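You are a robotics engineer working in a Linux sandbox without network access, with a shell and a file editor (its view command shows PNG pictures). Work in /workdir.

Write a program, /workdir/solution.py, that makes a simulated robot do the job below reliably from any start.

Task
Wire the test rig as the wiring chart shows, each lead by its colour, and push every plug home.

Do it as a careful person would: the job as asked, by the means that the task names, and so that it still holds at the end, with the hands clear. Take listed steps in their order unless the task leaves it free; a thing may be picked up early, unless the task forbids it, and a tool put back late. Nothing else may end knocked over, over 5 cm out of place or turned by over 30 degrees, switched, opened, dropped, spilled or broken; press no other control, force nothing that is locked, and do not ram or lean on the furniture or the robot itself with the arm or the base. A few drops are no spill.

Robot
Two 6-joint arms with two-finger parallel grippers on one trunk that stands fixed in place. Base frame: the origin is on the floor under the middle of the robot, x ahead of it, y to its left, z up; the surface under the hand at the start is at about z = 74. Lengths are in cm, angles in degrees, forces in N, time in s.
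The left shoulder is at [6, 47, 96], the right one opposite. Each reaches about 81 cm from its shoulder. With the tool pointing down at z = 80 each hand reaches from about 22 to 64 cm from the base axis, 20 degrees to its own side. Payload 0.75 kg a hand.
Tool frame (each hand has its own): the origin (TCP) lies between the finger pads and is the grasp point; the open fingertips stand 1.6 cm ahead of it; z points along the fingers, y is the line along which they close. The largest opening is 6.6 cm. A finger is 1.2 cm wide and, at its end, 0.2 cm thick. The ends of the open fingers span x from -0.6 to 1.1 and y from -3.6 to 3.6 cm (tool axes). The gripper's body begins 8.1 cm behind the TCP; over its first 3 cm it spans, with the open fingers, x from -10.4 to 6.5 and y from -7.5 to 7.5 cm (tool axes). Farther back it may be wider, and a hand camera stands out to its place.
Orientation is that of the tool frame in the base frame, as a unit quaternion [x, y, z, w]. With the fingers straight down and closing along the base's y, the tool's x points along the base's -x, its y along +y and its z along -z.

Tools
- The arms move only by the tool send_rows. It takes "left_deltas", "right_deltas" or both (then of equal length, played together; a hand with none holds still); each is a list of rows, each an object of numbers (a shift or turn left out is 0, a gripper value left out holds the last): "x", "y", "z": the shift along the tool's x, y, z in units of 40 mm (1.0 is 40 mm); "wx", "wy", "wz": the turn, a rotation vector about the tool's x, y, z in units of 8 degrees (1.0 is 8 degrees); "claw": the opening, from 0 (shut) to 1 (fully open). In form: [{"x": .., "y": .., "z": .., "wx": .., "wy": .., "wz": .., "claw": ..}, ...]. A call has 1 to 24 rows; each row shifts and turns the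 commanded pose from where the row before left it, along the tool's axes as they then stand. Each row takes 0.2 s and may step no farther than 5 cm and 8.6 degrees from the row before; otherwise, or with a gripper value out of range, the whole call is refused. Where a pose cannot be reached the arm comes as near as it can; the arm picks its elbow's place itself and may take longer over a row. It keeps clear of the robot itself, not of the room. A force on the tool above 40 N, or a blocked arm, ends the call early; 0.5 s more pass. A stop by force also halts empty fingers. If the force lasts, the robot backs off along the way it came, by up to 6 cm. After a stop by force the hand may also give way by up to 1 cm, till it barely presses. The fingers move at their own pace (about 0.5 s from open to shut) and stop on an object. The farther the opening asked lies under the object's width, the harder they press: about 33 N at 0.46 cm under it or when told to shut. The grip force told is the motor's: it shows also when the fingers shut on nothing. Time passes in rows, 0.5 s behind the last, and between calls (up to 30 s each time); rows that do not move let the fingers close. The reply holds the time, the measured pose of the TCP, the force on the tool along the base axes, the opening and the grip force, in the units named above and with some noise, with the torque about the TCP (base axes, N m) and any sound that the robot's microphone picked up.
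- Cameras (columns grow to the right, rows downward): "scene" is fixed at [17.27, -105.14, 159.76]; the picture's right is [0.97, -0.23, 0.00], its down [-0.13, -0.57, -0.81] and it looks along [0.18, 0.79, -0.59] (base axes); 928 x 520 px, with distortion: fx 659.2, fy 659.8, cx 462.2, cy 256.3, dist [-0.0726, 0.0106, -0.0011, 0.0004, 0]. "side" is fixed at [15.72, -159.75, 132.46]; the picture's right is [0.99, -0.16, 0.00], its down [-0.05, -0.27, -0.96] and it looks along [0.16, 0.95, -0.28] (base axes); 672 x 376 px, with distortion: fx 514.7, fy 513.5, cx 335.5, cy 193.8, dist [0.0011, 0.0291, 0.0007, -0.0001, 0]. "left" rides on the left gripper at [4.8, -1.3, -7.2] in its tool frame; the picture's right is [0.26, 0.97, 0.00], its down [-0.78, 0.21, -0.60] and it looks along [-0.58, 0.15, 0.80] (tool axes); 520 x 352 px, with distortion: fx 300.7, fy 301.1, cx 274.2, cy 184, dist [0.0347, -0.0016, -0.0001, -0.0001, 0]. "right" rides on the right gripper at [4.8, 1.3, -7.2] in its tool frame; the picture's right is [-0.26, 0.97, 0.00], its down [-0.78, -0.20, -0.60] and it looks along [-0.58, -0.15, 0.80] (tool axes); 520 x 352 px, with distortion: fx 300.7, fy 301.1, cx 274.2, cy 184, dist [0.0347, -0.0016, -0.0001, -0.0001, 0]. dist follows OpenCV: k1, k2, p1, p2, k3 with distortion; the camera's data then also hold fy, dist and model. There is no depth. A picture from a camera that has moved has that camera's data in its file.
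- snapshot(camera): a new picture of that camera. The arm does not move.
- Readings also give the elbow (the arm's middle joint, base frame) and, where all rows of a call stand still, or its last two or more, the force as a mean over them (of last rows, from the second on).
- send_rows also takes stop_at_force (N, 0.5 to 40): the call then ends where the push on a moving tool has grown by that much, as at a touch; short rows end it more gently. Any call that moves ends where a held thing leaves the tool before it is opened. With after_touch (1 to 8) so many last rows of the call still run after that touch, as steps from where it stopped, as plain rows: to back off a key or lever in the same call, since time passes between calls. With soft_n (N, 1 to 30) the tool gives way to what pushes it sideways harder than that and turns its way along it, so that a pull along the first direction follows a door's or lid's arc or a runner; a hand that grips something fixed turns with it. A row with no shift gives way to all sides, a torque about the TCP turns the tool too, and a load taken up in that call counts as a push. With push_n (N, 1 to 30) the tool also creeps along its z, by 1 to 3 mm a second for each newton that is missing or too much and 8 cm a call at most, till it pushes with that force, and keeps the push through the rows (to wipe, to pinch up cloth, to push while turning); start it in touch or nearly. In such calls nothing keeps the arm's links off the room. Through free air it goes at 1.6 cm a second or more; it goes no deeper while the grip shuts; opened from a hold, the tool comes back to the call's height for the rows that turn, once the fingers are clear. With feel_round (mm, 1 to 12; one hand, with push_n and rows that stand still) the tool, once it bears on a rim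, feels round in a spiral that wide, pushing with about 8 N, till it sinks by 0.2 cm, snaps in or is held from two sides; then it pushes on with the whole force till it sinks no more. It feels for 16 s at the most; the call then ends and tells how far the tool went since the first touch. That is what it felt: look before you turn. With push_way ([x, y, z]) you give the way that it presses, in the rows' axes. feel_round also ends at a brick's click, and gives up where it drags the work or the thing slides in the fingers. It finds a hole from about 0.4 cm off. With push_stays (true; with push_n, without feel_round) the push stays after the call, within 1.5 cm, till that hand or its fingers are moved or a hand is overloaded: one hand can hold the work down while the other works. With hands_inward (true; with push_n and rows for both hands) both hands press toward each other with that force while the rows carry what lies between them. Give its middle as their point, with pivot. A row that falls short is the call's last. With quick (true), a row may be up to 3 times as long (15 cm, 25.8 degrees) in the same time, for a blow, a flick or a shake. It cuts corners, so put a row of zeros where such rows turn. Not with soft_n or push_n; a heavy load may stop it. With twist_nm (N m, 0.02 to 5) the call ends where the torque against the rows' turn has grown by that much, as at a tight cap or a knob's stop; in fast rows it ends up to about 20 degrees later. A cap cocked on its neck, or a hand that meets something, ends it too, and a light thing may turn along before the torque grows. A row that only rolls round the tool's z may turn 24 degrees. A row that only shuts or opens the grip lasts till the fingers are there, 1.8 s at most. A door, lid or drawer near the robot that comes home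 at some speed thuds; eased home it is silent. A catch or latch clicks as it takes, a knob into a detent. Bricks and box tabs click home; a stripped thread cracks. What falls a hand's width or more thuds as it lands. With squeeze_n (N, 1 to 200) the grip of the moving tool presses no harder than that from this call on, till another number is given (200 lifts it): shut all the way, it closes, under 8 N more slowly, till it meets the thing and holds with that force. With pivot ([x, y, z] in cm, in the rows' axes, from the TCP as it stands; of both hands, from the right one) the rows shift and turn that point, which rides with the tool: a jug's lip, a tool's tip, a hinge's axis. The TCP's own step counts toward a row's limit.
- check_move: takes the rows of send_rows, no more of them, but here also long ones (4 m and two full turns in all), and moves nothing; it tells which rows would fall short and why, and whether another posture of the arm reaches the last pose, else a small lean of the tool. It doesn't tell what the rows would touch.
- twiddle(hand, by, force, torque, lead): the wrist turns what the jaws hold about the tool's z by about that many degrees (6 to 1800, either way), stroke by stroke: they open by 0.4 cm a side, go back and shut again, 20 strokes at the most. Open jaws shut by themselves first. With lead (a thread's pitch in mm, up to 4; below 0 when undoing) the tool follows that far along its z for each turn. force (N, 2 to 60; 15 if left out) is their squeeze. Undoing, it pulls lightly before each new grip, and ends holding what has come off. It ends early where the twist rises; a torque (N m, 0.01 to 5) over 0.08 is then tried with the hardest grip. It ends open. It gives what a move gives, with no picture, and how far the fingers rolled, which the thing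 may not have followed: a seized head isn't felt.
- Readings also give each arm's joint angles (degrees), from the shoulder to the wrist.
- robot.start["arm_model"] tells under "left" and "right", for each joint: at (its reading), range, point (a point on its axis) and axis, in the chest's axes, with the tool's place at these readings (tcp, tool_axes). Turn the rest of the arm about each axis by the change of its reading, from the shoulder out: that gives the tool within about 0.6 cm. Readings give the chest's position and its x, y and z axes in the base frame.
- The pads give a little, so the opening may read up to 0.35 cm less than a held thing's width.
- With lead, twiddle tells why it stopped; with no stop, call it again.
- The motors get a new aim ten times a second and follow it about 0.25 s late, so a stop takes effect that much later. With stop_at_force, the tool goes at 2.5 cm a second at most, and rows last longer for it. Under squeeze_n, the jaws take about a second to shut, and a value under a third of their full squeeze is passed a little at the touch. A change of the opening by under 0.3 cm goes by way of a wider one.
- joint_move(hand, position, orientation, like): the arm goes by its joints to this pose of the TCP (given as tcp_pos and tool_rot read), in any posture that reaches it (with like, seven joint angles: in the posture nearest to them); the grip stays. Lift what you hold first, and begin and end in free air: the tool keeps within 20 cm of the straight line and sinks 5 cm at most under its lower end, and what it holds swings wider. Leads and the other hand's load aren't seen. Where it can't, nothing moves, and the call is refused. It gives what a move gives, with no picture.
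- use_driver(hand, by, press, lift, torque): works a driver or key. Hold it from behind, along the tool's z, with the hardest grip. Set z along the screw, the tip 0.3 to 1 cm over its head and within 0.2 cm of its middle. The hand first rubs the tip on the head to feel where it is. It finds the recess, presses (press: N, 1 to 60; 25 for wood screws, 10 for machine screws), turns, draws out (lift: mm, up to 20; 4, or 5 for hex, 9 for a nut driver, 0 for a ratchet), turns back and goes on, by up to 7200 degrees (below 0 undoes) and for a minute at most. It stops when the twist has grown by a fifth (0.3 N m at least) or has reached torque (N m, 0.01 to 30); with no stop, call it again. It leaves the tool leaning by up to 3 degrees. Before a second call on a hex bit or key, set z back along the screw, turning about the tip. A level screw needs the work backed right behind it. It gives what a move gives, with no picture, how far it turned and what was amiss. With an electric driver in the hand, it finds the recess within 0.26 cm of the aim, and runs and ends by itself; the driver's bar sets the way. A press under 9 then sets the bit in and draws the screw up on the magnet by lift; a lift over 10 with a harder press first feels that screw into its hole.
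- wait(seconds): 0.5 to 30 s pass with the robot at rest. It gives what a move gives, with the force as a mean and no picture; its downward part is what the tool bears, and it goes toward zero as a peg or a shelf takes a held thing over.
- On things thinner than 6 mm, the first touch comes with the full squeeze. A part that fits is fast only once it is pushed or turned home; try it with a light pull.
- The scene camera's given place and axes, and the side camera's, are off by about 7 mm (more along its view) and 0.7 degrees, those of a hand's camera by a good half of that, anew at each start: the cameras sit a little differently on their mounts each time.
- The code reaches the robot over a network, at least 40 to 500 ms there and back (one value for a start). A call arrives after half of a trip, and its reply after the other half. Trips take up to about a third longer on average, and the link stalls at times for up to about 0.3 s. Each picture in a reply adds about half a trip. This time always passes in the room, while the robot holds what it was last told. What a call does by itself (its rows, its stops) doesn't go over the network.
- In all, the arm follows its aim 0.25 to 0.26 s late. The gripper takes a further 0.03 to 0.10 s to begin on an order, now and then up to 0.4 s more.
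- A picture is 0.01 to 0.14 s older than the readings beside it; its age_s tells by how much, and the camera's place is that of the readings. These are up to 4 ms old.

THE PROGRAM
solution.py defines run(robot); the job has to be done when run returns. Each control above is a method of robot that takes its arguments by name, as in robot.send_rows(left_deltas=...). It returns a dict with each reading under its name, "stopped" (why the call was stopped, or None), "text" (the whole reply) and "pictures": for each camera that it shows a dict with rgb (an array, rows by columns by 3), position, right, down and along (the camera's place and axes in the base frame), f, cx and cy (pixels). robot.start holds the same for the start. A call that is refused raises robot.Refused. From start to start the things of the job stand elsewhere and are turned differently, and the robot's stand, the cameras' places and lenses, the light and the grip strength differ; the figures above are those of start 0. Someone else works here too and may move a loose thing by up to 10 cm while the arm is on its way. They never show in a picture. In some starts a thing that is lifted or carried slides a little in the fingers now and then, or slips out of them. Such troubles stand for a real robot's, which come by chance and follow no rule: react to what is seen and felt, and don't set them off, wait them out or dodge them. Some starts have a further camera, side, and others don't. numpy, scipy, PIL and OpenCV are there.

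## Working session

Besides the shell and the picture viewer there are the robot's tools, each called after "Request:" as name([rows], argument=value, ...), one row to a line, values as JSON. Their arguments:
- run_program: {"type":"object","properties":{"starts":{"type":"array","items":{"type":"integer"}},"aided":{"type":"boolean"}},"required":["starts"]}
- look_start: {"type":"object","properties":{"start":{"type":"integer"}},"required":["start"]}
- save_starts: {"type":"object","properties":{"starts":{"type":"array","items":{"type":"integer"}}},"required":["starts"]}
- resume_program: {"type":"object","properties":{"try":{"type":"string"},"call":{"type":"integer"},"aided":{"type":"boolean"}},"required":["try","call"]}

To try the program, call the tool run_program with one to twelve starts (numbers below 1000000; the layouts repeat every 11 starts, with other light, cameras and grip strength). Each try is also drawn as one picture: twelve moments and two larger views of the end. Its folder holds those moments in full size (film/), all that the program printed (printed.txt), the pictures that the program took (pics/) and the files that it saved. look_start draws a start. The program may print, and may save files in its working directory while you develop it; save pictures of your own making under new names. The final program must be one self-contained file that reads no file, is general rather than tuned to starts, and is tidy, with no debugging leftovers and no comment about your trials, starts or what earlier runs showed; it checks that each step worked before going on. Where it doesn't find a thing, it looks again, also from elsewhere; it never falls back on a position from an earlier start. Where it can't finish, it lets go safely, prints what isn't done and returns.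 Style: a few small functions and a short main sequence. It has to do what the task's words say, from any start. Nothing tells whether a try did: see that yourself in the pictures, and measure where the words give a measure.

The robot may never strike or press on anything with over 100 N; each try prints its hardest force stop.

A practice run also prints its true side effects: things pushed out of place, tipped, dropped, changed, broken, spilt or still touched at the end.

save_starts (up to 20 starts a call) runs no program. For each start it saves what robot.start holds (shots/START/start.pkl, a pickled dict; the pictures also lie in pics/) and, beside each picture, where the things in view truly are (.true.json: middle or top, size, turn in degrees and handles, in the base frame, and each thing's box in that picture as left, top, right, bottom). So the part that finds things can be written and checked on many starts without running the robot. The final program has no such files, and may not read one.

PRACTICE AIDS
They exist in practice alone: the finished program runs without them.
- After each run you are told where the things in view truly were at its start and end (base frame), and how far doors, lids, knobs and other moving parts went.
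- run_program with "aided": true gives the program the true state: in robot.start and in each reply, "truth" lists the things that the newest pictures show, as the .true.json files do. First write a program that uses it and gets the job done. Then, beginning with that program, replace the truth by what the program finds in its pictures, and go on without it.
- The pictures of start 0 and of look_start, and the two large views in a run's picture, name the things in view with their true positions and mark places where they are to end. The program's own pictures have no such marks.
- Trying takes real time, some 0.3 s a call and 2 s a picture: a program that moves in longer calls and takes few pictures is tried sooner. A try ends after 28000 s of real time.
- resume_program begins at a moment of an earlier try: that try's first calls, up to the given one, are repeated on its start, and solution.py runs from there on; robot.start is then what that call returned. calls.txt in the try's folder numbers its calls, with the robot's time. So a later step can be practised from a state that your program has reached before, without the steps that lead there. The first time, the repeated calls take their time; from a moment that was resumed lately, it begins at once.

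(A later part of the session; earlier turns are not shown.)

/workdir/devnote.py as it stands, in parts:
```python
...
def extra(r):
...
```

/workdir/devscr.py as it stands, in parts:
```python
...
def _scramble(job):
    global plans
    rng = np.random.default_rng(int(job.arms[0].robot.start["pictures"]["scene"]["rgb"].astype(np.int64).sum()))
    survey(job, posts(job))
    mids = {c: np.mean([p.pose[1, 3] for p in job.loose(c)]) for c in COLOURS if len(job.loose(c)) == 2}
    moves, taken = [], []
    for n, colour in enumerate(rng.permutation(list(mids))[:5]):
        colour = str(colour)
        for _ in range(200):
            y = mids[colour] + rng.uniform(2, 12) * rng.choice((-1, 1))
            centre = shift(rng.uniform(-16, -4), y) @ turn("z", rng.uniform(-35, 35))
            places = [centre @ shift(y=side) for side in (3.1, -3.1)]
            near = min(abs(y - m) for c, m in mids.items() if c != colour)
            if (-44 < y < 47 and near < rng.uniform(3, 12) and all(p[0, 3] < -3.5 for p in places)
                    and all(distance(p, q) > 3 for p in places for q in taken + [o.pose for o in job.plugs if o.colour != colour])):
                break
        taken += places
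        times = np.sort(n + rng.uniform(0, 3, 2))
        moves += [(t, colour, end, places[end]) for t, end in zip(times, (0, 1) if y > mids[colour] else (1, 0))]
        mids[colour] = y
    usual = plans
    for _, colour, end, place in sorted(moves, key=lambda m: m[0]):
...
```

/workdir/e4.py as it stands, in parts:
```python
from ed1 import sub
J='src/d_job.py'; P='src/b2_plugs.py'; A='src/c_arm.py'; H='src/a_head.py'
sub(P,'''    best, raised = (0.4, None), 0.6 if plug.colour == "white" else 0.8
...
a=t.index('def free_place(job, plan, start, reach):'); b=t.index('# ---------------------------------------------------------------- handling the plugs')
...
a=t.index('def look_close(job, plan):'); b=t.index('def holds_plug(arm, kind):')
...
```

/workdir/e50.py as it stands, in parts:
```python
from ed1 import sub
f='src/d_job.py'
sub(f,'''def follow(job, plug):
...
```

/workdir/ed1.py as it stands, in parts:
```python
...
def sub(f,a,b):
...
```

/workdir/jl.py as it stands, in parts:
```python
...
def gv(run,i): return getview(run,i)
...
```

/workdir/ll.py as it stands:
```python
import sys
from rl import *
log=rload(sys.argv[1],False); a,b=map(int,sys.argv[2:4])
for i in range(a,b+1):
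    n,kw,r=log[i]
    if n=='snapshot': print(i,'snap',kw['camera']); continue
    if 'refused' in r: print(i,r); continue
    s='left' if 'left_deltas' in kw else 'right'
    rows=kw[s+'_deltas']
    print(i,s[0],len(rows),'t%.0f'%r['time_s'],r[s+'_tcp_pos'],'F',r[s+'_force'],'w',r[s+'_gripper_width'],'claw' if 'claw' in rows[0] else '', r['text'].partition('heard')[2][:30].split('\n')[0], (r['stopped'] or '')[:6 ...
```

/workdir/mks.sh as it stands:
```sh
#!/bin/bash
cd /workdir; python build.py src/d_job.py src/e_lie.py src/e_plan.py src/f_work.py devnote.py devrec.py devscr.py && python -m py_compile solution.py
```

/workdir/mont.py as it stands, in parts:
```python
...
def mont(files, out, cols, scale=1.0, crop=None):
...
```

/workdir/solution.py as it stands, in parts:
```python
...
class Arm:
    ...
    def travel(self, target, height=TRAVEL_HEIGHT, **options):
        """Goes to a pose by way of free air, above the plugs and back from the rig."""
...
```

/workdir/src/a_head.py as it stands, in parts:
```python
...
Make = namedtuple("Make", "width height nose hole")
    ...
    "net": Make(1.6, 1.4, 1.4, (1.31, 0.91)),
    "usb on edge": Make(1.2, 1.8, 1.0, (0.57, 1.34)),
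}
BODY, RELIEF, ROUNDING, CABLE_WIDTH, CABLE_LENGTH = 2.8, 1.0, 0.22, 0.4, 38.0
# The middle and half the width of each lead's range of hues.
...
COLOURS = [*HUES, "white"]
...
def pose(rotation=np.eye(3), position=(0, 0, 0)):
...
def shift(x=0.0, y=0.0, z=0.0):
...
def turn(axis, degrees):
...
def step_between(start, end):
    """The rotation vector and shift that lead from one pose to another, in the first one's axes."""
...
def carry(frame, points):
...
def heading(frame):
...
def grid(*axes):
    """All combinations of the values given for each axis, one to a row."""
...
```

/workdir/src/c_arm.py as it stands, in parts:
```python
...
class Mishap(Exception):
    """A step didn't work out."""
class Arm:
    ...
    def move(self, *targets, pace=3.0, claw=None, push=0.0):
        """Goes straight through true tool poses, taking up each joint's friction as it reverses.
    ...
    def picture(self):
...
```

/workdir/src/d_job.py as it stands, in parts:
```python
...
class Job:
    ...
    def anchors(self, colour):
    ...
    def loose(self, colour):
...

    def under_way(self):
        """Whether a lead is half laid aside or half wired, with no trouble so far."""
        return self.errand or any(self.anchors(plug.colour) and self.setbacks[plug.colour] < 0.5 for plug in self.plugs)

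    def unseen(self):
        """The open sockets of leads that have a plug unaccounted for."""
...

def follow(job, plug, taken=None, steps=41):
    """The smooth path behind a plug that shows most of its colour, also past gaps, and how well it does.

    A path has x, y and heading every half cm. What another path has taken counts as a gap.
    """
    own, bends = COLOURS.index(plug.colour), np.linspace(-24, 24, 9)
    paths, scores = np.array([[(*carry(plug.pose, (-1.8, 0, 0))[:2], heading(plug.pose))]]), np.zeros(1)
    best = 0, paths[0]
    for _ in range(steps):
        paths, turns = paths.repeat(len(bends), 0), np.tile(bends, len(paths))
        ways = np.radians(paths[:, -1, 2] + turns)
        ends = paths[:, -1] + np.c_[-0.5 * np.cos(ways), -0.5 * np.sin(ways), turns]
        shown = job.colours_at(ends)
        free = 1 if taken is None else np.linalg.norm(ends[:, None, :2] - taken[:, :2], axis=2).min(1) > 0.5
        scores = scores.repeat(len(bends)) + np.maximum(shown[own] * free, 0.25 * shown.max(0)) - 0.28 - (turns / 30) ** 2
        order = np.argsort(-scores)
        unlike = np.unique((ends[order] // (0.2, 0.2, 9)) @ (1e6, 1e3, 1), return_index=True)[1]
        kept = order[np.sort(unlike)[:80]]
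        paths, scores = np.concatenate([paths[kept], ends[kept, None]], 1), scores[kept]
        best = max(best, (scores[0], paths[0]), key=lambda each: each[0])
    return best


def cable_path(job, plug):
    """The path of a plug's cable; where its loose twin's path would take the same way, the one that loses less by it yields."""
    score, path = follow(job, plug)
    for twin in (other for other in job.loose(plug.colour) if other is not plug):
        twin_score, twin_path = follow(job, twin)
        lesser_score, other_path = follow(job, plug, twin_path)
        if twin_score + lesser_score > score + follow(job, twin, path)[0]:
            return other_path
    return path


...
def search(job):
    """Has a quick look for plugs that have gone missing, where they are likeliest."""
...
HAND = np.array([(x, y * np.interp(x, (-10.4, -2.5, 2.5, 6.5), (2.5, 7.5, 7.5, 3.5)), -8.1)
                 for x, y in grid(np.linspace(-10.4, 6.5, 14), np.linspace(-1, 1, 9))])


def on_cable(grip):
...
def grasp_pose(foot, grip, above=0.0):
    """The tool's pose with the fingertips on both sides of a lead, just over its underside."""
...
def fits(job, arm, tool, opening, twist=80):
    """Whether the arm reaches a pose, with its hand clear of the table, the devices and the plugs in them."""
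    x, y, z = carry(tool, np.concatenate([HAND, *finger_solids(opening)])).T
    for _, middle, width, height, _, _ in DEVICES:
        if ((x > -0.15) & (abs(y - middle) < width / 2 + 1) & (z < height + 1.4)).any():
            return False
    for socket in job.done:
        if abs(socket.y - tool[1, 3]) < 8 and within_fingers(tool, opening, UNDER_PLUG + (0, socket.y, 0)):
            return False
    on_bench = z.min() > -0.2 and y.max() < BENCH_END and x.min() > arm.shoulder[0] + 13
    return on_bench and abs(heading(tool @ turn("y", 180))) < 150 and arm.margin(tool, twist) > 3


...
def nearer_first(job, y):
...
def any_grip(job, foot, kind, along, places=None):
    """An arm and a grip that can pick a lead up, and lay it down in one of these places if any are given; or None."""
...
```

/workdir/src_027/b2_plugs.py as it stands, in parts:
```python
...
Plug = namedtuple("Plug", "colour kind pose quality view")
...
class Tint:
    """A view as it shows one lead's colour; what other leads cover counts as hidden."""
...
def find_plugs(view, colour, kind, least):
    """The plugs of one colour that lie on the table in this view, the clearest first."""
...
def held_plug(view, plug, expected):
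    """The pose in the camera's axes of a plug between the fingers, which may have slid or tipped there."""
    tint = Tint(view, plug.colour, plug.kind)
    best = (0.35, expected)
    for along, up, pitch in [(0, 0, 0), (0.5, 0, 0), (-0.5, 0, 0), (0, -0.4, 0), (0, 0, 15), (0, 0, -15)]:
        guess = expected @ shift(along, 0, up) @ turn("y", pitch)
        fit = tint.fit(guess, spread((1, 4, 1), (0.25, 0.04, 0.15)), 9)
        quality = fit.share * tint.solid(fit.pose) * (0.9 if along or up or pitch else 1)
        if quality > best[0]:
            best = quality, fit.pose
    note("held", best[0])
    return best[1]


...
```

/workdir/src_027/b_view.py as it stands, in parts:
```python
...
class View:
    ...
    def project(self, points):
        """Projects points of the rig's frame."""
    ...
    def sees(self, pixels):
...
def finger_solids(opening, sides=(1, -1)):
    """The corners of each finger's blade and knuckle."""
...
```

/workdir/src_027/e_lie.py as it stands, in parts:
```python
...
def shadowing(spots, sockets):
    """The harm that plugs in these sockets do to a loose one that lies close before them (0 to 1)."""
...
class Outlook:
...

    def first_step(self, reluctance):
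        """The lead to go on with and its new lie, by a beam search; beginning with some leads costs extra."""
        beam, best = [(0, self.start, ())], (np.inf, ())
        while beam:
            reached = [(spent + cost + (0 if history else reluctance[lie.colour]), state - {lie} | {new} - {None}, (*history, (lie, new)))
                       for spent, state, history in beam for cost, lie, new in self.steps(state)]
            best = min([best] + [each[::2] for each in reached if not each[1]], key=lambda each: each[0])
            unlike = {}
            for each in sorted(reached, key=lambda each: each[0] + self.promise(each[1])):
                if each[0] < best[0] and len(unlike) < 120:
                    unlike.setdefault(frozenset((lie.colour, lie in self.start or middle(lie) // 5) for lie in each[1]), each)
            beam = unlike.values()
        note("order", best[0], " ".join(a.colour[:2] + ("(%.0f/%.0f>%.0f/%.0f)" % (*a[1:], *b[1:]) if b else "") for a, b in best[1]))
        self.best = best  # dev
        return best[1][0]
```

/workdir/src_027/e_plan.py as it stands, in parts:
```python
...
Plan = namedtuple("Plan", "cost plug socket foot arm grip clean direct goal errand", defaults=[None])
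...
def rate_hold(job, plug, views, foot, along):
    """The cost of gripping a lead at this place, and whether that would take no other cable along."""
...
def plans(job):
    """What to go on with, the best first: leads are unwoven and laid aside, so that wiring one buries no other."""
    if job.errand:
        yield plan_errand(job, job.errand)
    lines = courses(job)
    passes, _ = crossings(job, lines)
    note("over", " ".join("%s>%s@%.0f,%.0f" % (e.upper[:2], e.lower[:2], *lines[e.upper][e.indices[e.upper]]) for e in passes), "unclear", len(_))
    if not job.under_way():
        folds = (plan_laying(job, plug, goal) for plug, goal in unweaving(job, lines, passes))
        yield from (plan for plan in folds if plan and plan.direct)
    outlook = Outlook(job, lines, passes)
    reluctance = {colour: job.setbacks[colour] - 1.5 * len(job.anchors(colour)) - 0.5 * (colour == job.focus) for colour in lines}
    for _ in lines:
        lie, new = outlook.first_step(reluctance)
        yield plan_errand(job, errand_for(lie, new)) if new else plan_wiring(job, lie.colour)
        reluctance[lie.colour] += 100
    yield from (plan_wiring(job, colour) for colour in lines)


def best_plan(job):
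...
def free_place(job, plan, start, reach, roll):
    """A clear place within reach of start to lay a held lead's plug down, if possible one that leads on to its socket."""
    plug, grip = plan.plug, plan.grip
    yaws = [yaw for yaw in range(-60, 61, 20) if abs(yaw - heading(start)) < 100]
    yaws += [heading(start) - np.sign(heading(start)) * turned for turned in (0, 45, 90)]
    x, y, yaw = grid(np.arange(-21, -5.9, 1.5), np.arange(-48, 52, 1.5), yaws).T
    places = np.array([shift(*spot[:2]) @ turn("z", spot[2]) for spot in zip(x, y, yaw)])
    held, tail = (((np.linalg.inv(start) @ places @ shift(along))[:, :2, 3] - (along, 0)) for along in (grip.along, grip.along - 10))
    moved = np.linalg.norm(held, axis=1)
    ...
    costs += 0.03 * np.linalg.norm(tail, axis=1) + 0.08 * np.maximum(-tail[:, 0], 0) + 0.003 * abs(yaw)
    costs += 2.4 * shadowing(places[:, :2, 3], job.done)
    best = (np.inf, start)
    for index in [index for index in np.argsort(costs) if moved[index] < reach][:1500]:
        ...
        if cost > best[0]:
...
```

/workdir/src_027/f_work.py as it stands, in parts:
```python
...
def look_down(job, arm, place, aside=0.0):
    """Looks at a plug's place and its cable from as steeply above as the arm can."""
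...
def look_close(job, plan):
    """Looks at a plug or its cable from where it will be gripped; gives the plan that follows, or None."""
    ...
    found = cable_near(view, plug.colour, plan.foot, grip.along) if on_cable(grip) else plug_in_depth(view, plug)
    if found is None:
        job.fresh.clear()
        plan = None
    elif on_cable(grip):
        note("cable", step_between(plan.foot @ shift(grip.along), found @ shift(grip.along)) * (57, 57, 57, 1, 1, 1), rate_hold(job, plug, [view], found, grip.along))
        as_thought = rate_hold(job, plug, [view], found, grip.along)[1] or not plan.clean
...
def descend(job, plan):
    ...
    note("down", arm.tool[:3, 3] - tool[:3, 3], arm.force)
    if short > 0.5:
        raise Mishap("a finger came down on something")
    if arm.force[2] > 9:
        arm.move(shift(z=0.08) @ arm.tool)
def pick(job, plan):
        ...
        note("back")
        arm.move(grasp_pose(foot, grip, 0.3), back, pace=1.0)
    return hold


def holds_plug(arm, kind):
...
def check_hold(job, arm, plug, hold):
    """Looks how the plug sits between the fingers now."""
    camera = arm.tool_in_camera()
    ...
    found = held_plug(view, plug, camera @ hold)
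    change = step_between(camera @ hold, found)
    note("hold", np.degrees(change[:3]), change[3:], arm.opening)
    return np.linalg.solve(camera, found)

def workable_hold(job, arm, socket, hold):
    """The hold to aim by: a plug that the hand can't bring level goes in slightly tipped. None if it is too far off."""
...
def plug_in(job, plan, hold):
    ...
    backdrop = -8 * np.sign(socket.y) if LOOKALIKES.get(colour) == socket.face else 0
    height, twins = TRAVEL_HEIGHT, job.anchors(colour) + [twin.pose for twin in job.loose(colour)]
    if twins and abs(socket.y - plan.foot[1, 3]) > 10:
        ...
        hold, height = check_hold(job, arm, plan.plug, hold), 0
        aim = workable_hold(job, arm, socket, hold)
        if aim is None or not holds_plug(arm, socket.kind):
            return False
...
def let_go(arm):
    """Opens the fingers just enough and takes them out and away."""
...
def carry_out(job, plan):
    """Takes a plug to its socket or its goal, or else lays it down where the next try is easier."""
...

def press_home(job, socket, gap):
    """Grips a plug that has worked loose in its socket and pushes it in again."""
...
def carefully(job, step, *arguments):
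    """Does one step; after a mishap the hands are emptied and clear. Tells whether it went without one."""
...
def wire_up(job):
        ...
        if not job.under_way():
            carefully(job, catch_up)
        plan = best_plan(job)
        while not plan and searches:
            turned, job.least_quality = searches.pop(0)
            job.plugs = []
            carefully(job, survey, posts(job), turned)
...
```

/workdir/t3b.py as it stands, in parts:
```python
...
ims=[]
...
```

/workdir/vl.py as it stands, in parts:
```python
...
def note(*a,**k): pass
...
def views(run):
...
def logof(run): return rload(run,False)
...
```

View /workdir/v/a.png

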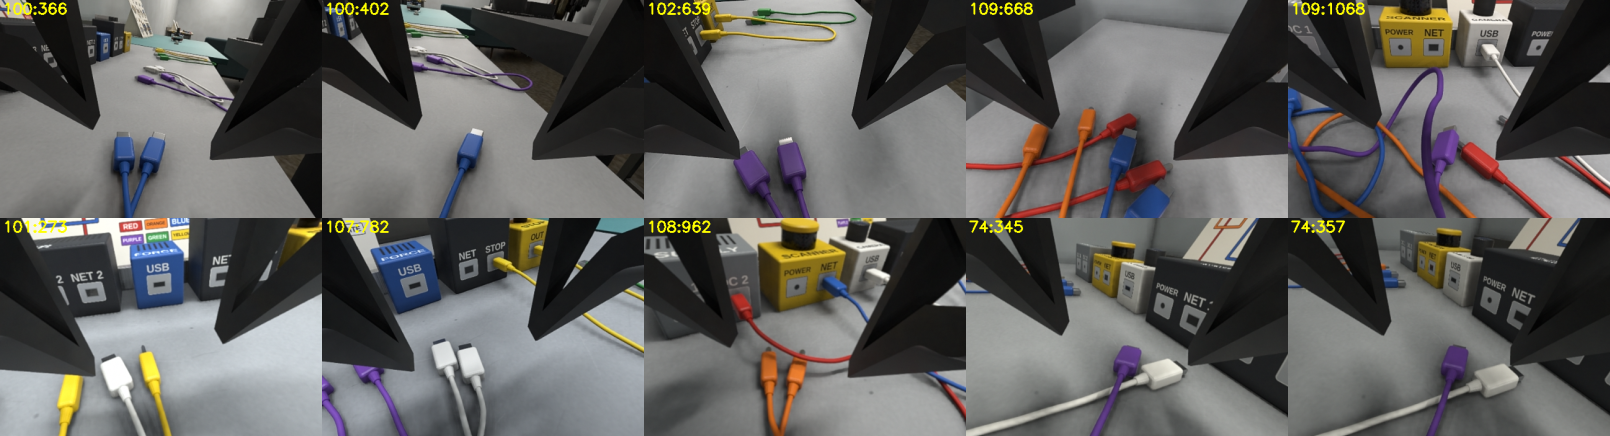

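```bash
cd /workdir; python ll.py 027_start101 629 643 | cut -c1-150; python ll.py 027_start108 853 866 | cut -c1-150; python ll.py 027_start108 910 925 | cut -c1-150; python ll.py 027_start99 923 943 | cut -c1-150;  python ll.py 027_start108 963 972 | cut -c1-150
```

```text
629 l 2 t1034 [40.11, 30.57, 79.57] F [0.7, -0.6, 2.3] w 1.67 claw  
630 l 2 t1035 [39.81, 30.42, 78.08] F [1.7, -0.9, 2.9] w 1.67   
631 l 3 t1036 [40.19, 30.33, 76.77] F [-4.7, 2.2, 2.4] w 1.67   
632 l 4 t1038 [39.88, 30.42, 75.63] F [1.0, -1.0, 8.0] w 1.68   
633 l 1 t1039 [39.87, 30.43, 75.63] F [-0.2, 0.4, 8.5] w 0.11 claw  
634 l 4 t1040 [39.82, 30.71, 76.53] F [5.1, -3.4, -5.2] w 1.75 claw  
635 l 1 t1042 [39.79, 30.72, 76.6] F [6.4, -3.7, -0.3] w 0.25 claw  
636 l 9 t1044 [39.14, 28.52, 78.14] F [21.1, 8.5, -2.8] w 0.25   
637 l 15 t1048 [39.99, 34.94, 85.38] F [0.1, -1.0, 3.0] w 0.25  : pop 
638 l 9 t1051 [39.5, 34.05, 76.39] F [1.1, -0.6, 2.6] w 0.25   
639 l 1 t1052 [39.51, 34.05, 76.32] F [1.2, -1.3, 2.0] w 1.64 claw  
640 l 3 t1053 [39.63, 33.85, 79.12] F [0.2, 0.2, -5.0] w 1.64   
641 l 4 t1054 [37.51, 34.01, 81.87] F [6.5, -1.5, -4.0] w 6.6 claw  
642 l 12 t1058 [42.24, 42.85, 91.98] F [-6.6, -0.3, -0.5] w 6.6 claw  
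643 snap left
853 l 2 t1559 [37.7, 32.8, 79.57] F [-4.9, 2.3, 3.1] w 1.64 claw  
854 l 4 t1561 [37.13, 32.73, 78.01] F [1.5, -1.1, 3.0] w 1.64   
855 l 3 t1562 [37.61, 32.79, 76.68] F [-5.8, 1.9, 1.8] w 1.64   
856 l 4 t1564 [37.64, 32.81, 75.95] F [-1.0, 0.2, 16.4] w 1.74   
857 l 2 t1565 [37.58, 32.82, 76.02] F [6.5, -1.2, 0.9] w 1.7   
858 l 1 t1566 [37.43, 32.93, 76.04] F [4.2, -0.3, 0.8] w 0.2 claw  
859 l 9 t1569 [36.49, 30.41, 76.7] F [19.8, 11.1, -3.2] w 0.19   
860 l 18 t1574 [42.01, 38.02, 85.99] F [-6.4, 1.8, 0.6] w 0.19  : pop 
861 l 10 t1577 [41.13, 36.87, 76.4] F [1.9, 0.1, 3.8] w 0.19   
862 l 1 t1578 [41.14, 36.87, 76.35] F [2.1, -0.1, 2.2] w 1.59 claw  
863 l 3 t1580 [41.26, 36.76, 79.08] F [0.0, -0.1, -5.9] w 1.59   
864 l 4 t1581 [39.19, 36.75, 81.87] F [6.8, -1.5, -4.2] w 6.56 claw  
865 l 12 t1585 [43.91, 47.13, 91.78] F [-7.0, -0.4, -1.0] w 6.56 claw  
866 snap left
910 l 3 t1664 [38.61, 39.01, 79.6] F [-4.8, 1.1, 2.7] w 1.72 claw  
911 l 4 t1665 [38.65, 39.05, 77.97] F [1.2, -0.5, 3.3] w 1.72   
912 l 2 t1667 [38.67, 39.06, 76.61] F [1.1, -0.3, 2.4] w 1.72   
913 l 3 t1668 [38.67, 39.1, 75.63] F [-0.5, -0.5, 10.7] w 1.71   
914 l 2 t1669 [38.57, 39.1, 75.71] F [1.9, -0.9, -6.1] w 1.74   
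915 l 1 t1671 [38.72, 39.11, 75.75] F [6.0, -1.6, 0.3] w 0.18 claw  
916 l 9 t1673 [33.22, 40.63, 76.4] F [4.4, -1.8, -5.9] w 0.17  : pop 
917 l 18 t1678 [43.76, 33.63, 86.36] F [-7.3, 2.2, -0.2] w 0.17   
918 l 11 t1681 [41.54, 37.61, 76.29] F [1.8, -1.2, 3.6] w 0.17   
919 l 1 t1683 [41.52, 37.6, 76.13] F [1.7, -0.8, 2.2] w 1.58 claw  
920 l 3 t1684 [41.49, 37.7, 78.86] F [6.3, -1.2, -4.2] w 1.58   
921 l 4 t1686 [39.55, 37.48, 81.62] F [6.7, -1.2, -4.2] w 6.57 claw  
922 l 12 t1689 [43.75, 24.0, 92.0] F [-7.7, 3.7, -1.6] w 6.57 claw  
923 snap left
924 l 6 t1693 [47.57, 35.21, 85.77] F [8.7, -1.9, -2.2] w 6.57 claw  
925 snap left
923 l 3 t1439 [42.44, 10.94, 81.02] F [-6.8, 5.7, 1.6] w 2.68 claw  
924 l 4 t1440 [42.57, 11.57, 79.23] F [1.3, -0.9, 2.3] w 2.68   
925 l 3 t1441 [42.44, 11.08, 77.82] F [-6.5, 4.5, 2.8] w 2.68   
926 l 3 t1442 [42.32, 11.22, 76.78] F [1.3, -1.1, 2.8] w 2.68   
927 l 1 t1443 [42.37, 11.23, 76.72] F [3.7, -0.8, 4.3] w 1.47 claw  
928 l 22 t1448 [48.35, 5.8, 80.68] F [-0.4, 0.9, 2.5] w 1.47   
929 snap left
930 l 4 t1450 [50.49, 4.93, 79.15] F [-9.4, 10.0, 1.3] w 1.46   
931 l 1 t1451 [50.65, 5.16, 78.81] F [-9.4, 8.7, 0.9] w 1.46   
932 l 1 t1452 [51.25, 5.57, 78.58] F [-9.9, 9.2, 1.3] w 1.46   
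933 l 1 t1452 [51.56, 5.61, 78.4] F [-10.7, 10.8, 1.0] w 1.46   
934 l 4 t1454 [52.2, 5.8, 78.49] F [-12.1, 9.0, 3.0] w 1.46   
935 l 3 t1455 [52.34, 5.58, 78.27] F [-13.1, 5.0, 1.4] w 1.46   
936 l 1 t1456 [52.36, 5.62, 78.24] F [-9.6, 3.7, 1.7] w 1.46   
937 l 1 t1457 [52.34, 5.6, 78.2] F [-23.1, 13.8, 1.4] w 1.46   
938 l 1 t1458 [52.65, 5.77, 77.96] F [-21.7, 10.5, -2.4] w 1.48   
939 l 2 t1458 [52.9, 5.77, 77.99] F [-29.7, 13.3, -1.2] w 1.45   
940 l 2 t1460 [53.0, 5.72, 78.01] F [-32.5, 15.5, 0.9] w 1.45   
941 l 1 t1461 [53.0, 5.56, 78.03] F [10.6, -9.8, 3.9] w 1.45   stopped in row 1 (left hand): the force on the tool passed i
942 l 1 t1462 [52.91, 5.56, 78.02] F [-4.4, 3.4, 0.0] w 2.88 claw  
943 l 3 t1463 [52.29, 5.86, 79.89] F [10.5, -9.6, -4.0] w 2.88   
963 l 2 t1762 [46.07, 35.23, 79.96] F [-4.9, 1.2, 2.0] w 2.4 claw  
964 l 4 t1764 [46.02, 35.57, 78.36] F [1.7, 0.0, 3.1] w 2.4   
965 l 3 t1765 [46.35, 35.51, 77.08] F [-9.2, 1.7, 8.1] w 2.37   
966 l 4 t1767 [46.54, 35.48, 77.0] F [-8.9, 4.5, 27.4] w 2.34   
967 l 1 t1769 [46.31, 34.91, 77.07] F [-3.2, 1.4, 7.8] w 3.7 claw  stopped in row 1 (left hand): the force on the tool passed i
968 snap left
969 l 11 t1773 [31.28, 39.49, 95.83] F [5.9, -2.7, 0.2] w 3.59   
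970 r 5 t1775 [42.0, -38.39, 92.11] F [-7.5, -2.3, -0.3] w 6.59 claw  
971 snap right
972 r 7 t1779 [44.51, -39.32, 81.44] F [-0.7, -0.5, 3.3] w 6.59 claw  
```

```bash
cd /workdir; cat > t45.py <<'E'
from jl import *
import glob
v=[]
for d in sorted(glob.glob('runs/02[4-7]_start*')):
    run=d[5:]; log=None
    for l in open(d+'/notes.txt'):
        t=l.split()
        if len(t)==2 and t[1]=='back':
            log=log or logof(run); n,kw,r=log[int(t[0])+1]; s='left' if 'left_deltas' in kw else 'right'
            v.append((round(float(np.hypot(*r[s+'_force'][:2])),1),run,t[0]))
v.sort(); print(len(v),[x[0] for x in v[::12]],v[-10:])
E
python t45.py
```

```text
106 [0.5, 5.1, 6.3, 6.9, 7.3, 7.8, 8.5, 10.1, 12.6] [(12.6, '024_start54', '476'), (12.8, '025_start61', '524'), (14.0, '024_start54', '705'), (14.2, '025_start65', '450'), (14.3, '027_start99', '760'), (14.4, '024_start46', '206'), (14.7, '027_start99', '77'), (16.2, '026_start68', '207'), (22.7, '027_start101', '635'), (22.7, '027_start108', '858')]
```

```bash
cd /workdir; awk '$1>=972 && $1<=1054' runs/027_start105/notes.txt | grep -E " (survey|depth|doubt|PLAN|DO) " | cut -c1-150; cat > t46.py <<'E'
from jl import *
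run='027_start105'; V=views(run); ims=[]
for i in sorted(k for k in V if 972<=k<=1054):
    v=gv(run,i); P=np.array([-14.9,-47.6,0.7]); px=v.project(P)
    if v.sees(px[None])[0]:
        ps=find_plugs(v,'green','net',0.05); print(i,V[i]['kind'],v.pose[:3,3],[(p.pose[:3,3],round(heading(p.pose)),round(p.quality,2)) for p in ps[:2]])
        x,y=px.astype(int); im=cv2.copyMakeBorder(v.picture['rgb'][...,::-1],60,60,60,60,0)[y:y+120,x:x+120]; im=cv2.resize(im[::-1,::-1],None,fx=2.5,fy=2.5,interpolation=cv2.INTER_CUBIC); cv2.putText(im,str(i),(3,18),0,.6,(0,255,255),2); ims.append(im)
mont(ims,'v/a.png',5,1)
E
python t46.py
```

```text
976 survey  missing 1
1005 survey  missing 1
1005 survey  missing 1
1034 survey gr(-15,-48,-60)? missing 0
1034 survey gr(-15,-48,-60)? missing 0
1034 PLAN 30 green CONTROLLER socket 5 [-15. -48.] t 1569 360
1038 depth 0.40 False
1038 doubt green (-0.40 39 False)
1038 PLAN 31 green CONTROLLER socket 5 [-15. -48.] t 1576 361
1042 depth 0.40 False
1042 doubt green (-0.40 39 False)
1042 PLAN 32 green CONTROLLER socket 5 [-15. -48.] t 1585 362
1046 depth 0.40 False
1046 doubt green (-0.40 39 False)
1046 PLAN 33 green CONTROLLER socket 5 [-15. -48.] t 1594 363
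1050 depth 0.40 False
1050 doubt green (-0.40 39 False)
1050 survey gr(-15,-48,-59)? missing 0
1050 PLAN 34 green CONTROLLER socket 5 [-15. -48.] t 1602 364
1054 DO right (-13.80 2 False) False False 8.14 green [-14.9 -47.6   0.7] -59.77 -0.04 -8.80
980 look [-29.58 -16.36  26.9 ] [(array([-15.03, -47.33,   0.7 ]), 107, np.float64(0.36))]
984 look [-29.9  -45.52  26.39] [(array([-14.87, -47.53,   0.7 ]), -59, np.float64(0.46))]
986 look [-19.44 -43.52  24.82] [(array([-14.89, -47.52,   0.7 ]), -61, np.float64(0.4))]
1026 look [-29.86 -33.    26.58] [(array([-14.88, -47.61,   0.7 ]), -55, np.float64(0.48))]
1028 look [-30.   -46.68  26.36] [(array([-14.85, -47.48,   0.7 ]), -59, np.float64(0.47))]
1030 look [-18.96 -45.46  24.97] [(array([-14.92, -47.51,   0.7 ]), -61, np.float64(0.4))]
1036 look [-24.89 -42.32  27.41] [(array([-14.88, -47.54,   0.7 ]), -59, np.float64(0.39))]
1038 glance [-20.94 -34.9    7.79] [(array([-14.9 , -47.98,   0.69]), 111, np.float64(0.2))]
1040 look [-24.74 -45.05  26.93] [(array([-14.85, -47.52,   0.7 ]), -59, np.float64(0.42))]
1042 glance [-21.13 -34.88   8.28] [(array([-14.9 , -47.94,   0.71]), -69, np.float64(0.23))]
1044 look [-24.95 -44.91  27.  ] [(array([-14.85, -47.51,   0.7 ]), -59, np.float64(0.43))]
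1046 glance [-21.19 -34.65   8.17] [(array([-15.01, -48.04,   0.72]), -62, np.float64(0.21)), (array([-15.76, -45.38,   0.7 ]), 105, np.float64(0.13))]
1048 look [-23.86 -42.22  26.97] [(array([-14.84, -47.53,   0.7 ]), -60, np.float64(0.4))]
1050 glance [-21.27 -34.99   8.18] [(array([-15.48, -46.44,   0.7 ]), 113, np.float64(0.22))]
1052 look [-22.68 -39.84  27.08] [(array([-14.9, -47.6,   0.7]), -60, np.float64(0.42))]
1054 glance [-22.32 -28.29  14.97] [(array([-14.98, -47.88,   0.7 ]), -69, np.float64(0.47))]
```

View /workdir/v/a.png

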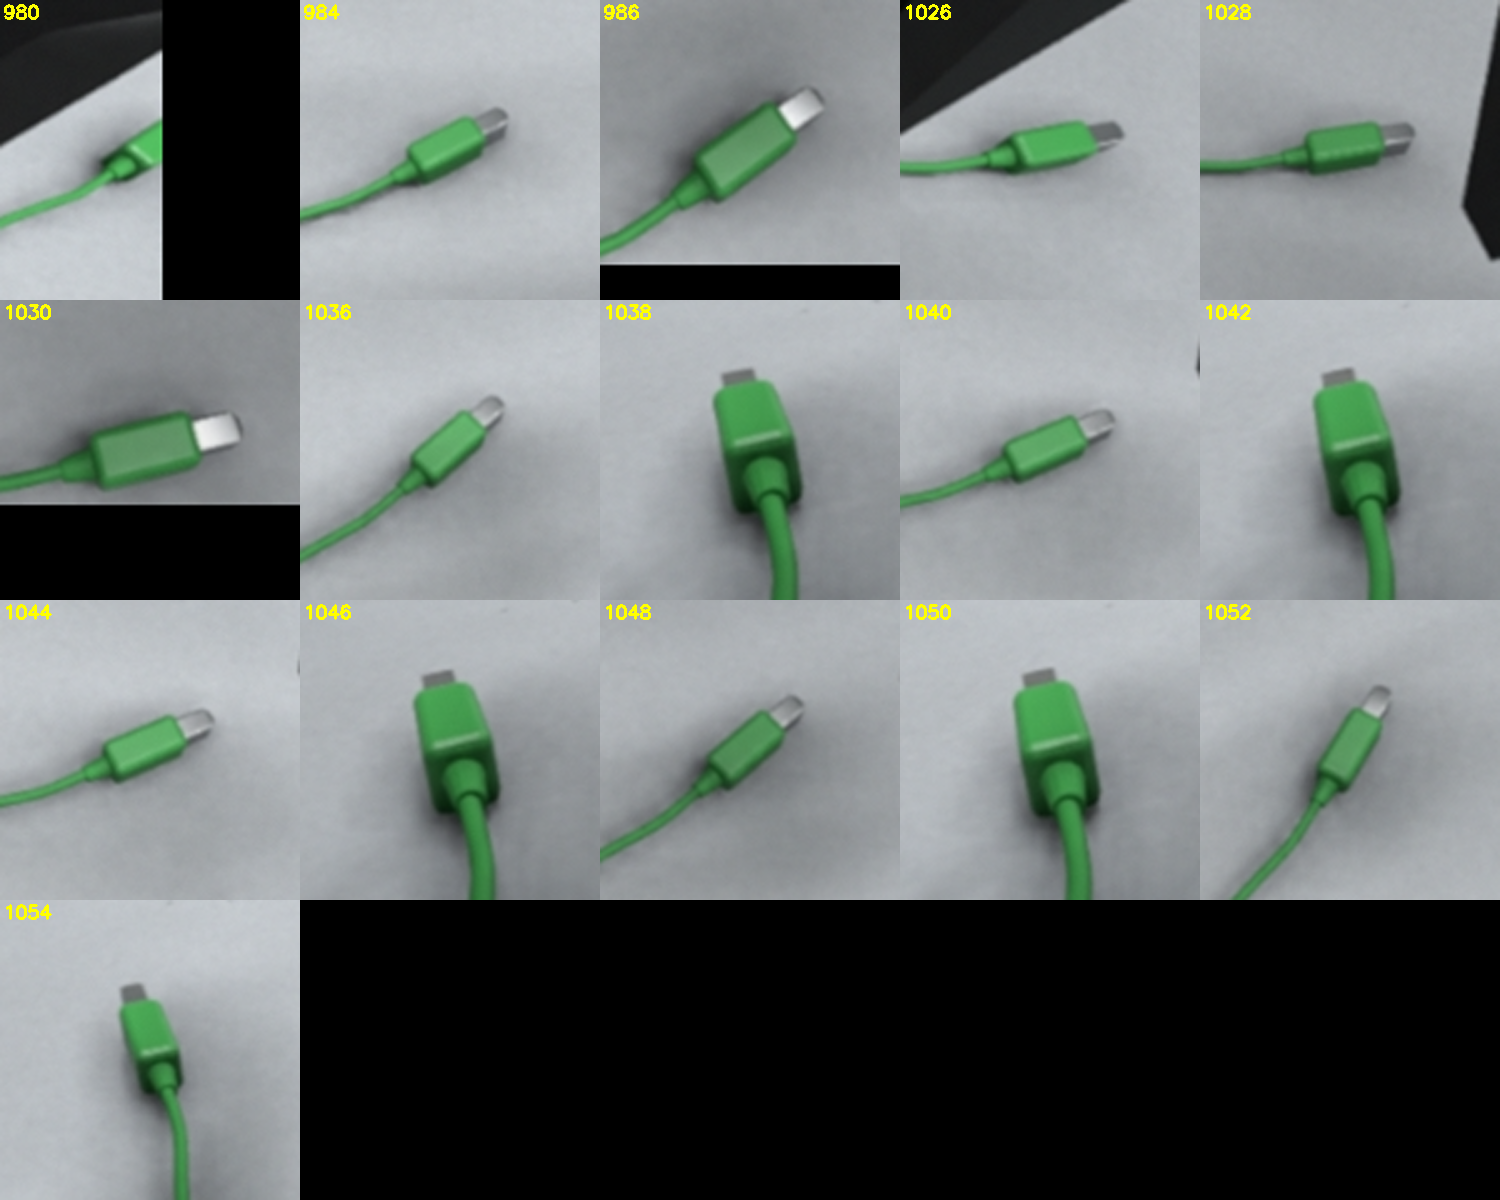

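```bash
cd /workdir; cat > e51.py <<'E'
from ed1 import sub
f='src/a_head.py'
sub(f,'''    "usb on edge": Make(1.2, 1.8, 1.0, (0.57, 1.34)),
''','''    "usb on edge": Make(1.2, 1.8, 1.0, (0.57, 1.34)),
    "net on edge": Make(1.4, 1.6, 1.4, (0.91, 1.31)),
''')
f='src/b2_plugs.py'
sub(f,'''which may have slid or tipped there."""
    tint = Tint(view, plug.colour, plug.kind)
    best = (0.35, expected)''','''which may have slid or tipped there; or None."""
    tint = Tint(view, plug.colour, plug.kind)
    best = (0.35, None)''')
f='src/d_job.py'
sub(f,'''def follow(job, plug, taken=None, steps=41):''','''def follow(job, colour, start, taken=None, steps=41):''')
sub(f,'''    own, bends = COLOURS.index(plug.colour), np.linspace(-24, 24, 9)
    paths, scores = np.array([[(*carry(plug.pose, (-1.8, 0, 0))[:2], heading(plug.pose))]]), np.zeros(1)''',
'''    own, bends = COLOURS.index(colour), np.linspace(-24, 24, 9)
    paths, scores = np.array([[(*carry(start, (-1.8, 0, 0))[:2], heading(start))]]), np.zeros(1)''')
sub(f,'''    """The path of a plug's cable; where its loose twin's path would take the same way, the one that loses less by it yields."""
    score, path = follow(job, plug)
    for twin in (other for other in job.loose(plug.colour) if other is not plug):
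        twin_score, twin_path = follow(job, twin)
        lesser_score, other_path = follow(job, plug, twin_path)
        if twin_score + lesser_score > score + follow(job, twin, path)[0]:
            return other_path
    return path
''','''    """The path of a plug's cable; where its twin's would take the same way, the one that loses less by it yields."""
    score, path = follow(job, plug.colour, plug.pose)
    for twin in job.twins(plug):
        twin_score, twin_path = follow(job, plug.colour, twin)
        lesser_score, other_path = follow(job, plug.colour, plug.pose, twin_path)
        if twin_score + lesser_score > score + follow(job, plug.colour, twin, path)[0]:
            return other_path
    return path
''')
sub(f,'''    def under_way(self):''','''    def twins(self, plug):
        """The pose of the plug at the other end of a loose one's cable, if that is known."""
        return self.anchors(plug.colour) + [other.pose for other in self.loose(plug.colour) if other is not plug]

    def under_way(self):''')
sub(f,'''np.concatenate([HAND, *finger_solids(opening)])''','''np.concatenate([HAND, WRIST, *finger_solids(opening)])''')
sub(f,'''np.linspace(-1, 1, 9))])
''','''np.linspace(-1, 1, 9))])
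WRIST = grid([0], (-3, 3), [-20])
''')
f='src/f_work.py'
sub(f,'''    if short > 0.5:
        raise Mishap''','''    if short > 0.5:
        arm.move(shift(z=1) @ arm.tool)
        raise Mishap''')
sub(f,'''        arm.move(grasp_pose(foot, grip, 0.3), back, pace=1.0)
''','''        arm.move(grasp_pose(foot, grip, 0.3), back, pace=1.0)
        if np.hypot(*arm.force[:2]) > 19:
            raise Mishap("the cable is caught")
''')
sub(f,'''    """Looks how the plug sits between the fingers now."""''','''    """Looks how the plug sits between the fingers now; None if it is too far off to be made out."""''')
sub(f,'''    change = step_between(camera @ hold, found)
    note("hold", np.degrees(change[:3]), change[3:], arm.opening)
    return''','''    if found is None:
        return hold if job.setbacks[plug.colour] > 0.8 else None
    change = step_between(camera @ hold, found)  # dev
    note("hold", np.degrees(change[:3]), change[3:], arm.opening)
    return''')
sub(f,'''        aim = workable_hold(job, arm, socket, hold)
''','''        aim = None if hold is None else workable_hold(job, arm, socket, hold)
''')
sub(f,'''job.anchors(colour) + [twin.pose for twin in job.loose(colour)]''','''job.twins(plan.plug)''')
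sub(f,'''def press_home(job, socket, gap):''','''def reel_in(job, socket):
    """Draws in the cable of a plug that is nowhere to be seen, after following it from the seated twin."""
    colour, along = job.wiring[socket], -10
    for twin in job.anchors(colour):
        for back in (-4, -17):
            look_down(job, nearer_first(job, twin[1, 3])[0], twin @ shift(back))
        plans = []
        for x, y, way in follow(job, colour, twin, steps=62)[1][-3:36:-1] if socket in job.unseen() else []:
            foot = shift(x, y) @ turn("z", way + 180) @ shift(-along)
            plug = Plug(colour, socket.kind, foot, 0, job.fresh[-1])
            cost, clean = rate_hold(job, plug, [plug.view], foot, along)
            grip = any_grip(job, foot, plug.kind, along)
            plans += [Plan(cost + 0.1 * len(plans), plug, socket, foot, *grip, clean, False, None)] if grip else []
        note("REEL", colour, len(plans))
        plan = plans and look_close(job, min(plans, key=lambda each: each.cost))
        if plan:
            carry_out(job, plan)


def press_home(job, socket, gap):''')
sub(f,'''            carefully(job, catch_up)
            plan = best_plan(job)
        if not plan:''','''            carefully(job, catch_up)
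            for socket in [] if job.plugs else job.unseen():
                carefully(job, reel_in, socket)
            plan = best_plan(job)
        if not plan:''')
f='src/e_plan.py'
sub(f,'''    costs += 2.4 * shadowing(places[:, :2, 3], job.done)
    best = (np.inf, start)''','''    costs += 2.4 * shadowing(places[:, :2, 3], job.done) + 0.4 * held[:, 0] * (grip.along < -9)
    best = (np.inf, start)''')
sub(f,'''    reluctance = {colour: job.setbacks[colour] - 1.5 * len(job.anchors(colour)) - 0.5 * (colour == job.focus) for colour in lines}
''','''    eagerness = {colour: 1.5 * len(job.anchors(colour)) + 0.5 * (colour == job.focus) for colour in lines}
    reluctance = {colour: job.setbacks[colour] for colour in lines}
''')
sub(f,'''outlook.first_step(reluctance)''','''outlook.first_step(eagerness, reluctance)''')
f='src/e_lie.py'
sub(f,'''    def first_step(self, reluctance):
        """The lead to go on with and its new lie, by a beam search; beginning with some leads costs extra."""
        beam, best = [(0, self.start, ())], (np.inf, ())
        while beam:
            reached = [(spent + cost + (0 if history else reluctance[lie.colour]), state''','''    def first_step(self, eagerness, reluctance):
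        """The lead to go on with and its new lie, by a beam search.

        Some leads cost less as the very first step, and some more as long as no other has been wired.
        """
        def bias(history, colour):
            return reluctance[colour] * all(new for _, new in history) - eagerness[colour] * (not history)

        beam, best = [(0, self.start, ())], (np.inf, ())
        while beam:
            reached = [(spent + cost + bias(history, lie.colour), state''')
E
python e51.py && python t46.py | cut -c1-140 && python t42.py > /tmp/new2.txt; diff <(sed 's/ t[0-9.]*$//' /tmp/new.txt) <(sed 's/ t[0-9.]*$//' /tmp/new2.txt) | head; cat t29.py
```

```text
980 look [-29.58 -16.36  26.9 ] [(array([-15.03, -47.33,   0.7 ]), 107, np.float64(0.36))]
984 look [-29.9  -45.52  26.39] [(array([-15.02, -47.51,   0.8 ]), -61, np.float64(0.62))]
986 look [-19.44 -43.52  24.82] [(array([-14.97, -47.5 ,   0.8 ]), -62, np.float64(0.59))]
1026 look [-29.86 -33.    26.58] [(array([-15.  , -47.49,   0.8 ]), -60, np.float64(0.63))]
1028 look [-30.   -46.68  26.36] [(array([-15.  , -47.47,   0.8 ]), -61, np.float64(0.62))]
1030 look [-18.96 -45.46  24.97] [(array([-14.98, -47.5 ,   0.8 ]), -62, np.float64(0.59))]
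1036 look [-24.89 -42.32  27.41] [(array([-15.01, -47.54,   0.79]), -61, np.float64(0.6))]
1038 glance [-20.94 -34.9    7.79] [(array([-15.  , -47.75,   0.76]), -63, np.float64(0.57))]
1040 look [-24.74 -45.05  26.93] [(array([-14.99, -47.51,   0.8 ]), -61, np.float64(0.61))]
1042 glance [-21.13 -34.88   8.28] [(array([-15.01, -47.66,   0.78]), -62, np.float64(0.59))]
1044 look [-24.95 -44.91  27.  ] [(array([-14.99, -47.49,   0.8 ]), -62, np.float64(0.61))]
1046 glance [-21.19 -34.65   8.17] [(array([-15.02, -47.7 ,   0.78]), -63, np.float64(0.6))]
1048 look [-23.86 -42.22  26.97] [(array([-14.98, -47.52,   0.79]), -62, np.float64(0.61))]
1050 glance [-21.27 -34.99   8.18] [(array([-14.97, -47.76,   0.75]), -63, np.float64(0.57))]
1052 look [-22.68 -39.84  27.08] [(array([-15.03, -47.56,   0.79]), -62, np.float64(0.59))]
1054 glance [-22.32 -28.29  14.97] [(array([-15.08, -47.64,   0.79]), -65, np.float64(0.64))]
from jl import *
import sys,jl
jl.note=lambda *a,quiet=False: quiet or print('   ',*['%.1f'%x if isinstance(x,float) else x for x in a])
for s in map(int,sys.argv[2:]):
    run=f'{sys.argv[1]}_start{s}'; job=jobat(run,first_plan(run)+1); t=time.time()
    print(s%11); p=best_plan(job)
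    print('    ->',p.plug.colour,p.plug.pose[:2,3].round(),p.arm.side,p.grip,p.direct,p.errand,p.goal and p.goal.places[0][:2,3].round(),'%.1f s'%(time.time()-t))
```

```bash
cd /workdir; cat > e52.py <<'E'
from ed1 import sub
f='src/f_work.py'
sub(f,'''            for socket in [] if job.plugs else job.unseen():
                carefully(job, reel_in, socket)
            plan = best_plan(job)
''','''            plan = best_plan(job)
            for socket in [] if plan else job.unseen():
                carefully(job, reel_in, socket)
                plan = best_plan(job)
''')
f='devscr.py'
sub(f,'''            y = mids[colour] + rng.uniform(2, 12) * rng.choice((-1, 1))
''','''            y = 38 - 12.6 * "red blue orange purple white yellow green".split().index(colour) + rng.uniform(-8, 8)
''')
sub(f,'''near < rng.uniform(3, 12) and ''','''near < rng.uniform(5, 16) and ''')
E
python e52.py; cat > devprank.py <<'E'

# ---- dev: now and then lay a lead's second plug off the table's edge or on the rig, to practise reeling in
_plug_in = plug_in
PRANKS = {"blue": "rig", "orange": "edge", "purple": "rig", "yellow": "edge"}
def plug_in(job, plan, hold):
    colour = plan.plug.colour
    if colour in PRANKS and job.anchors(colour):
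        how = PRANKS.pop(colour); y = job.anchors(colour)[0][1, 3]; arm = plan.arm
        if how == "edge":
            place = shift(-33.5, y + 3 * arm.sign) @ turn("z", 110 * arm.sign)
            arm.travel(grasp_pose(place, plan.grip, 2))
        else:
            place = shift(1.0, {"blue": 12.7, "purple": -12.7}[colour])
            arm.travel(grasp_pose(place, plan.grip, 9.5), 13)
        let_go(arm)
        note("PRANK", colour, how)
        raise Mishap("prank")
    return _plug_in(job, plan, hold)
E
python build.py src/d_job.py src/e_lie.py src/e_plan.py src/f_work.py devnote.py devrec.py devprank.py && python -m py_compile solution.py; python t29.py 026 66 67 68 69 70 71 72 73 74 75 76 2>&1 | grep -E "order|->|Error|line" | cut -c1-170
```

```text
    order 20.2 gr(-37/-43>-42/-48) re(41/35>52/46) ye or pu(5/-1>-18/-24) bl wh pu gr re
    -> green [ -7. -43.] right Grip(along=-0.4, tilt=16, facing=False) True Errand(colour='green', moves=[(1, -47.5), (0, -42)], patience=6) [ -7. -48.] 4.7 s
    -> white [-8. -8.] right Grip(along=-0.4, tilt=26, facing=False) True None [-6.  3.] 4.5 s
    -> red [-7. 38.] left Grip(along=-0.4, tilt=16, facing=False) True None [-8. 31.] 4.2 s
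    order 20.4 ye(-19/-24>-43/-48) pu(2/-4>-20/-26) or(11/5>3/-2) bl re or wh pu gr ye
    -> yellow [-10. -24.] right Grip(along=-0.4, tilt=16, facing=False) True Errand(colour='yellow', moves=[(1, -48.5), (0, -43)], patience=6) [ -7. -48.] 5.4 s
    -> orange [-11.  14.] left Grip(along=-0.4, tilt=16, facing=False) True None [-10.  23.] 3.7 s
    order 19.5 re(44/38>52/46) gr(-37/-43>-42/-48) ye or pu(5/-2>-18/-23) bl wh pu re gr
    -> red [-11.  44.] left Grip(along=0.1, tilt=8, facing=False) True Errand(colour='red', moves=[(0, 51.5), (1, 46)], patience=6) [-7. 52.] 4.0 s
    order 23.4 re(44/38>52/46) or(16/10>40/34) ye(-21/-27>-36/-42) bl(26/20>28/22) wh(-10/-16>14/9) pu wh bl or gr ye re
    -> red [-8. 44.] left Grip(along=-0.4, tilt=16, facing=False) True Errand(colour='red', moves=[(0, 51.5), (1, 46)], patience=6) [-7. 52.] 4.0 s
    -> white [-10. -14.] right Grip(along=-0.4, tilt=16, facing=False) True None [-11. -21.] 6.7 s
    -> white [-6. -7.] left Grip(along=-0.4, tilt=16, facing=False) True None [-6.  2.] 4.8 s
    order 21.9 bl(26/20>23/18) re(39/33>52/46) or ye(-22/-28>-50/-55) pu(3/-2>-20/-26) bl wh pu gr ye re
    -> blue [-8. 20.] left Grip(along=-0.4, tilt=16, facing=False) True Errand(colour='blue', moves=[(1, 17.5), (0, 23)], patience=6) [-7. 18.] 6.0 s
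    -> orange [-10.  16.] left Grip(along=-0.4, tilt=16, facing=False) True None [-10.   3.] 4.1 s
```

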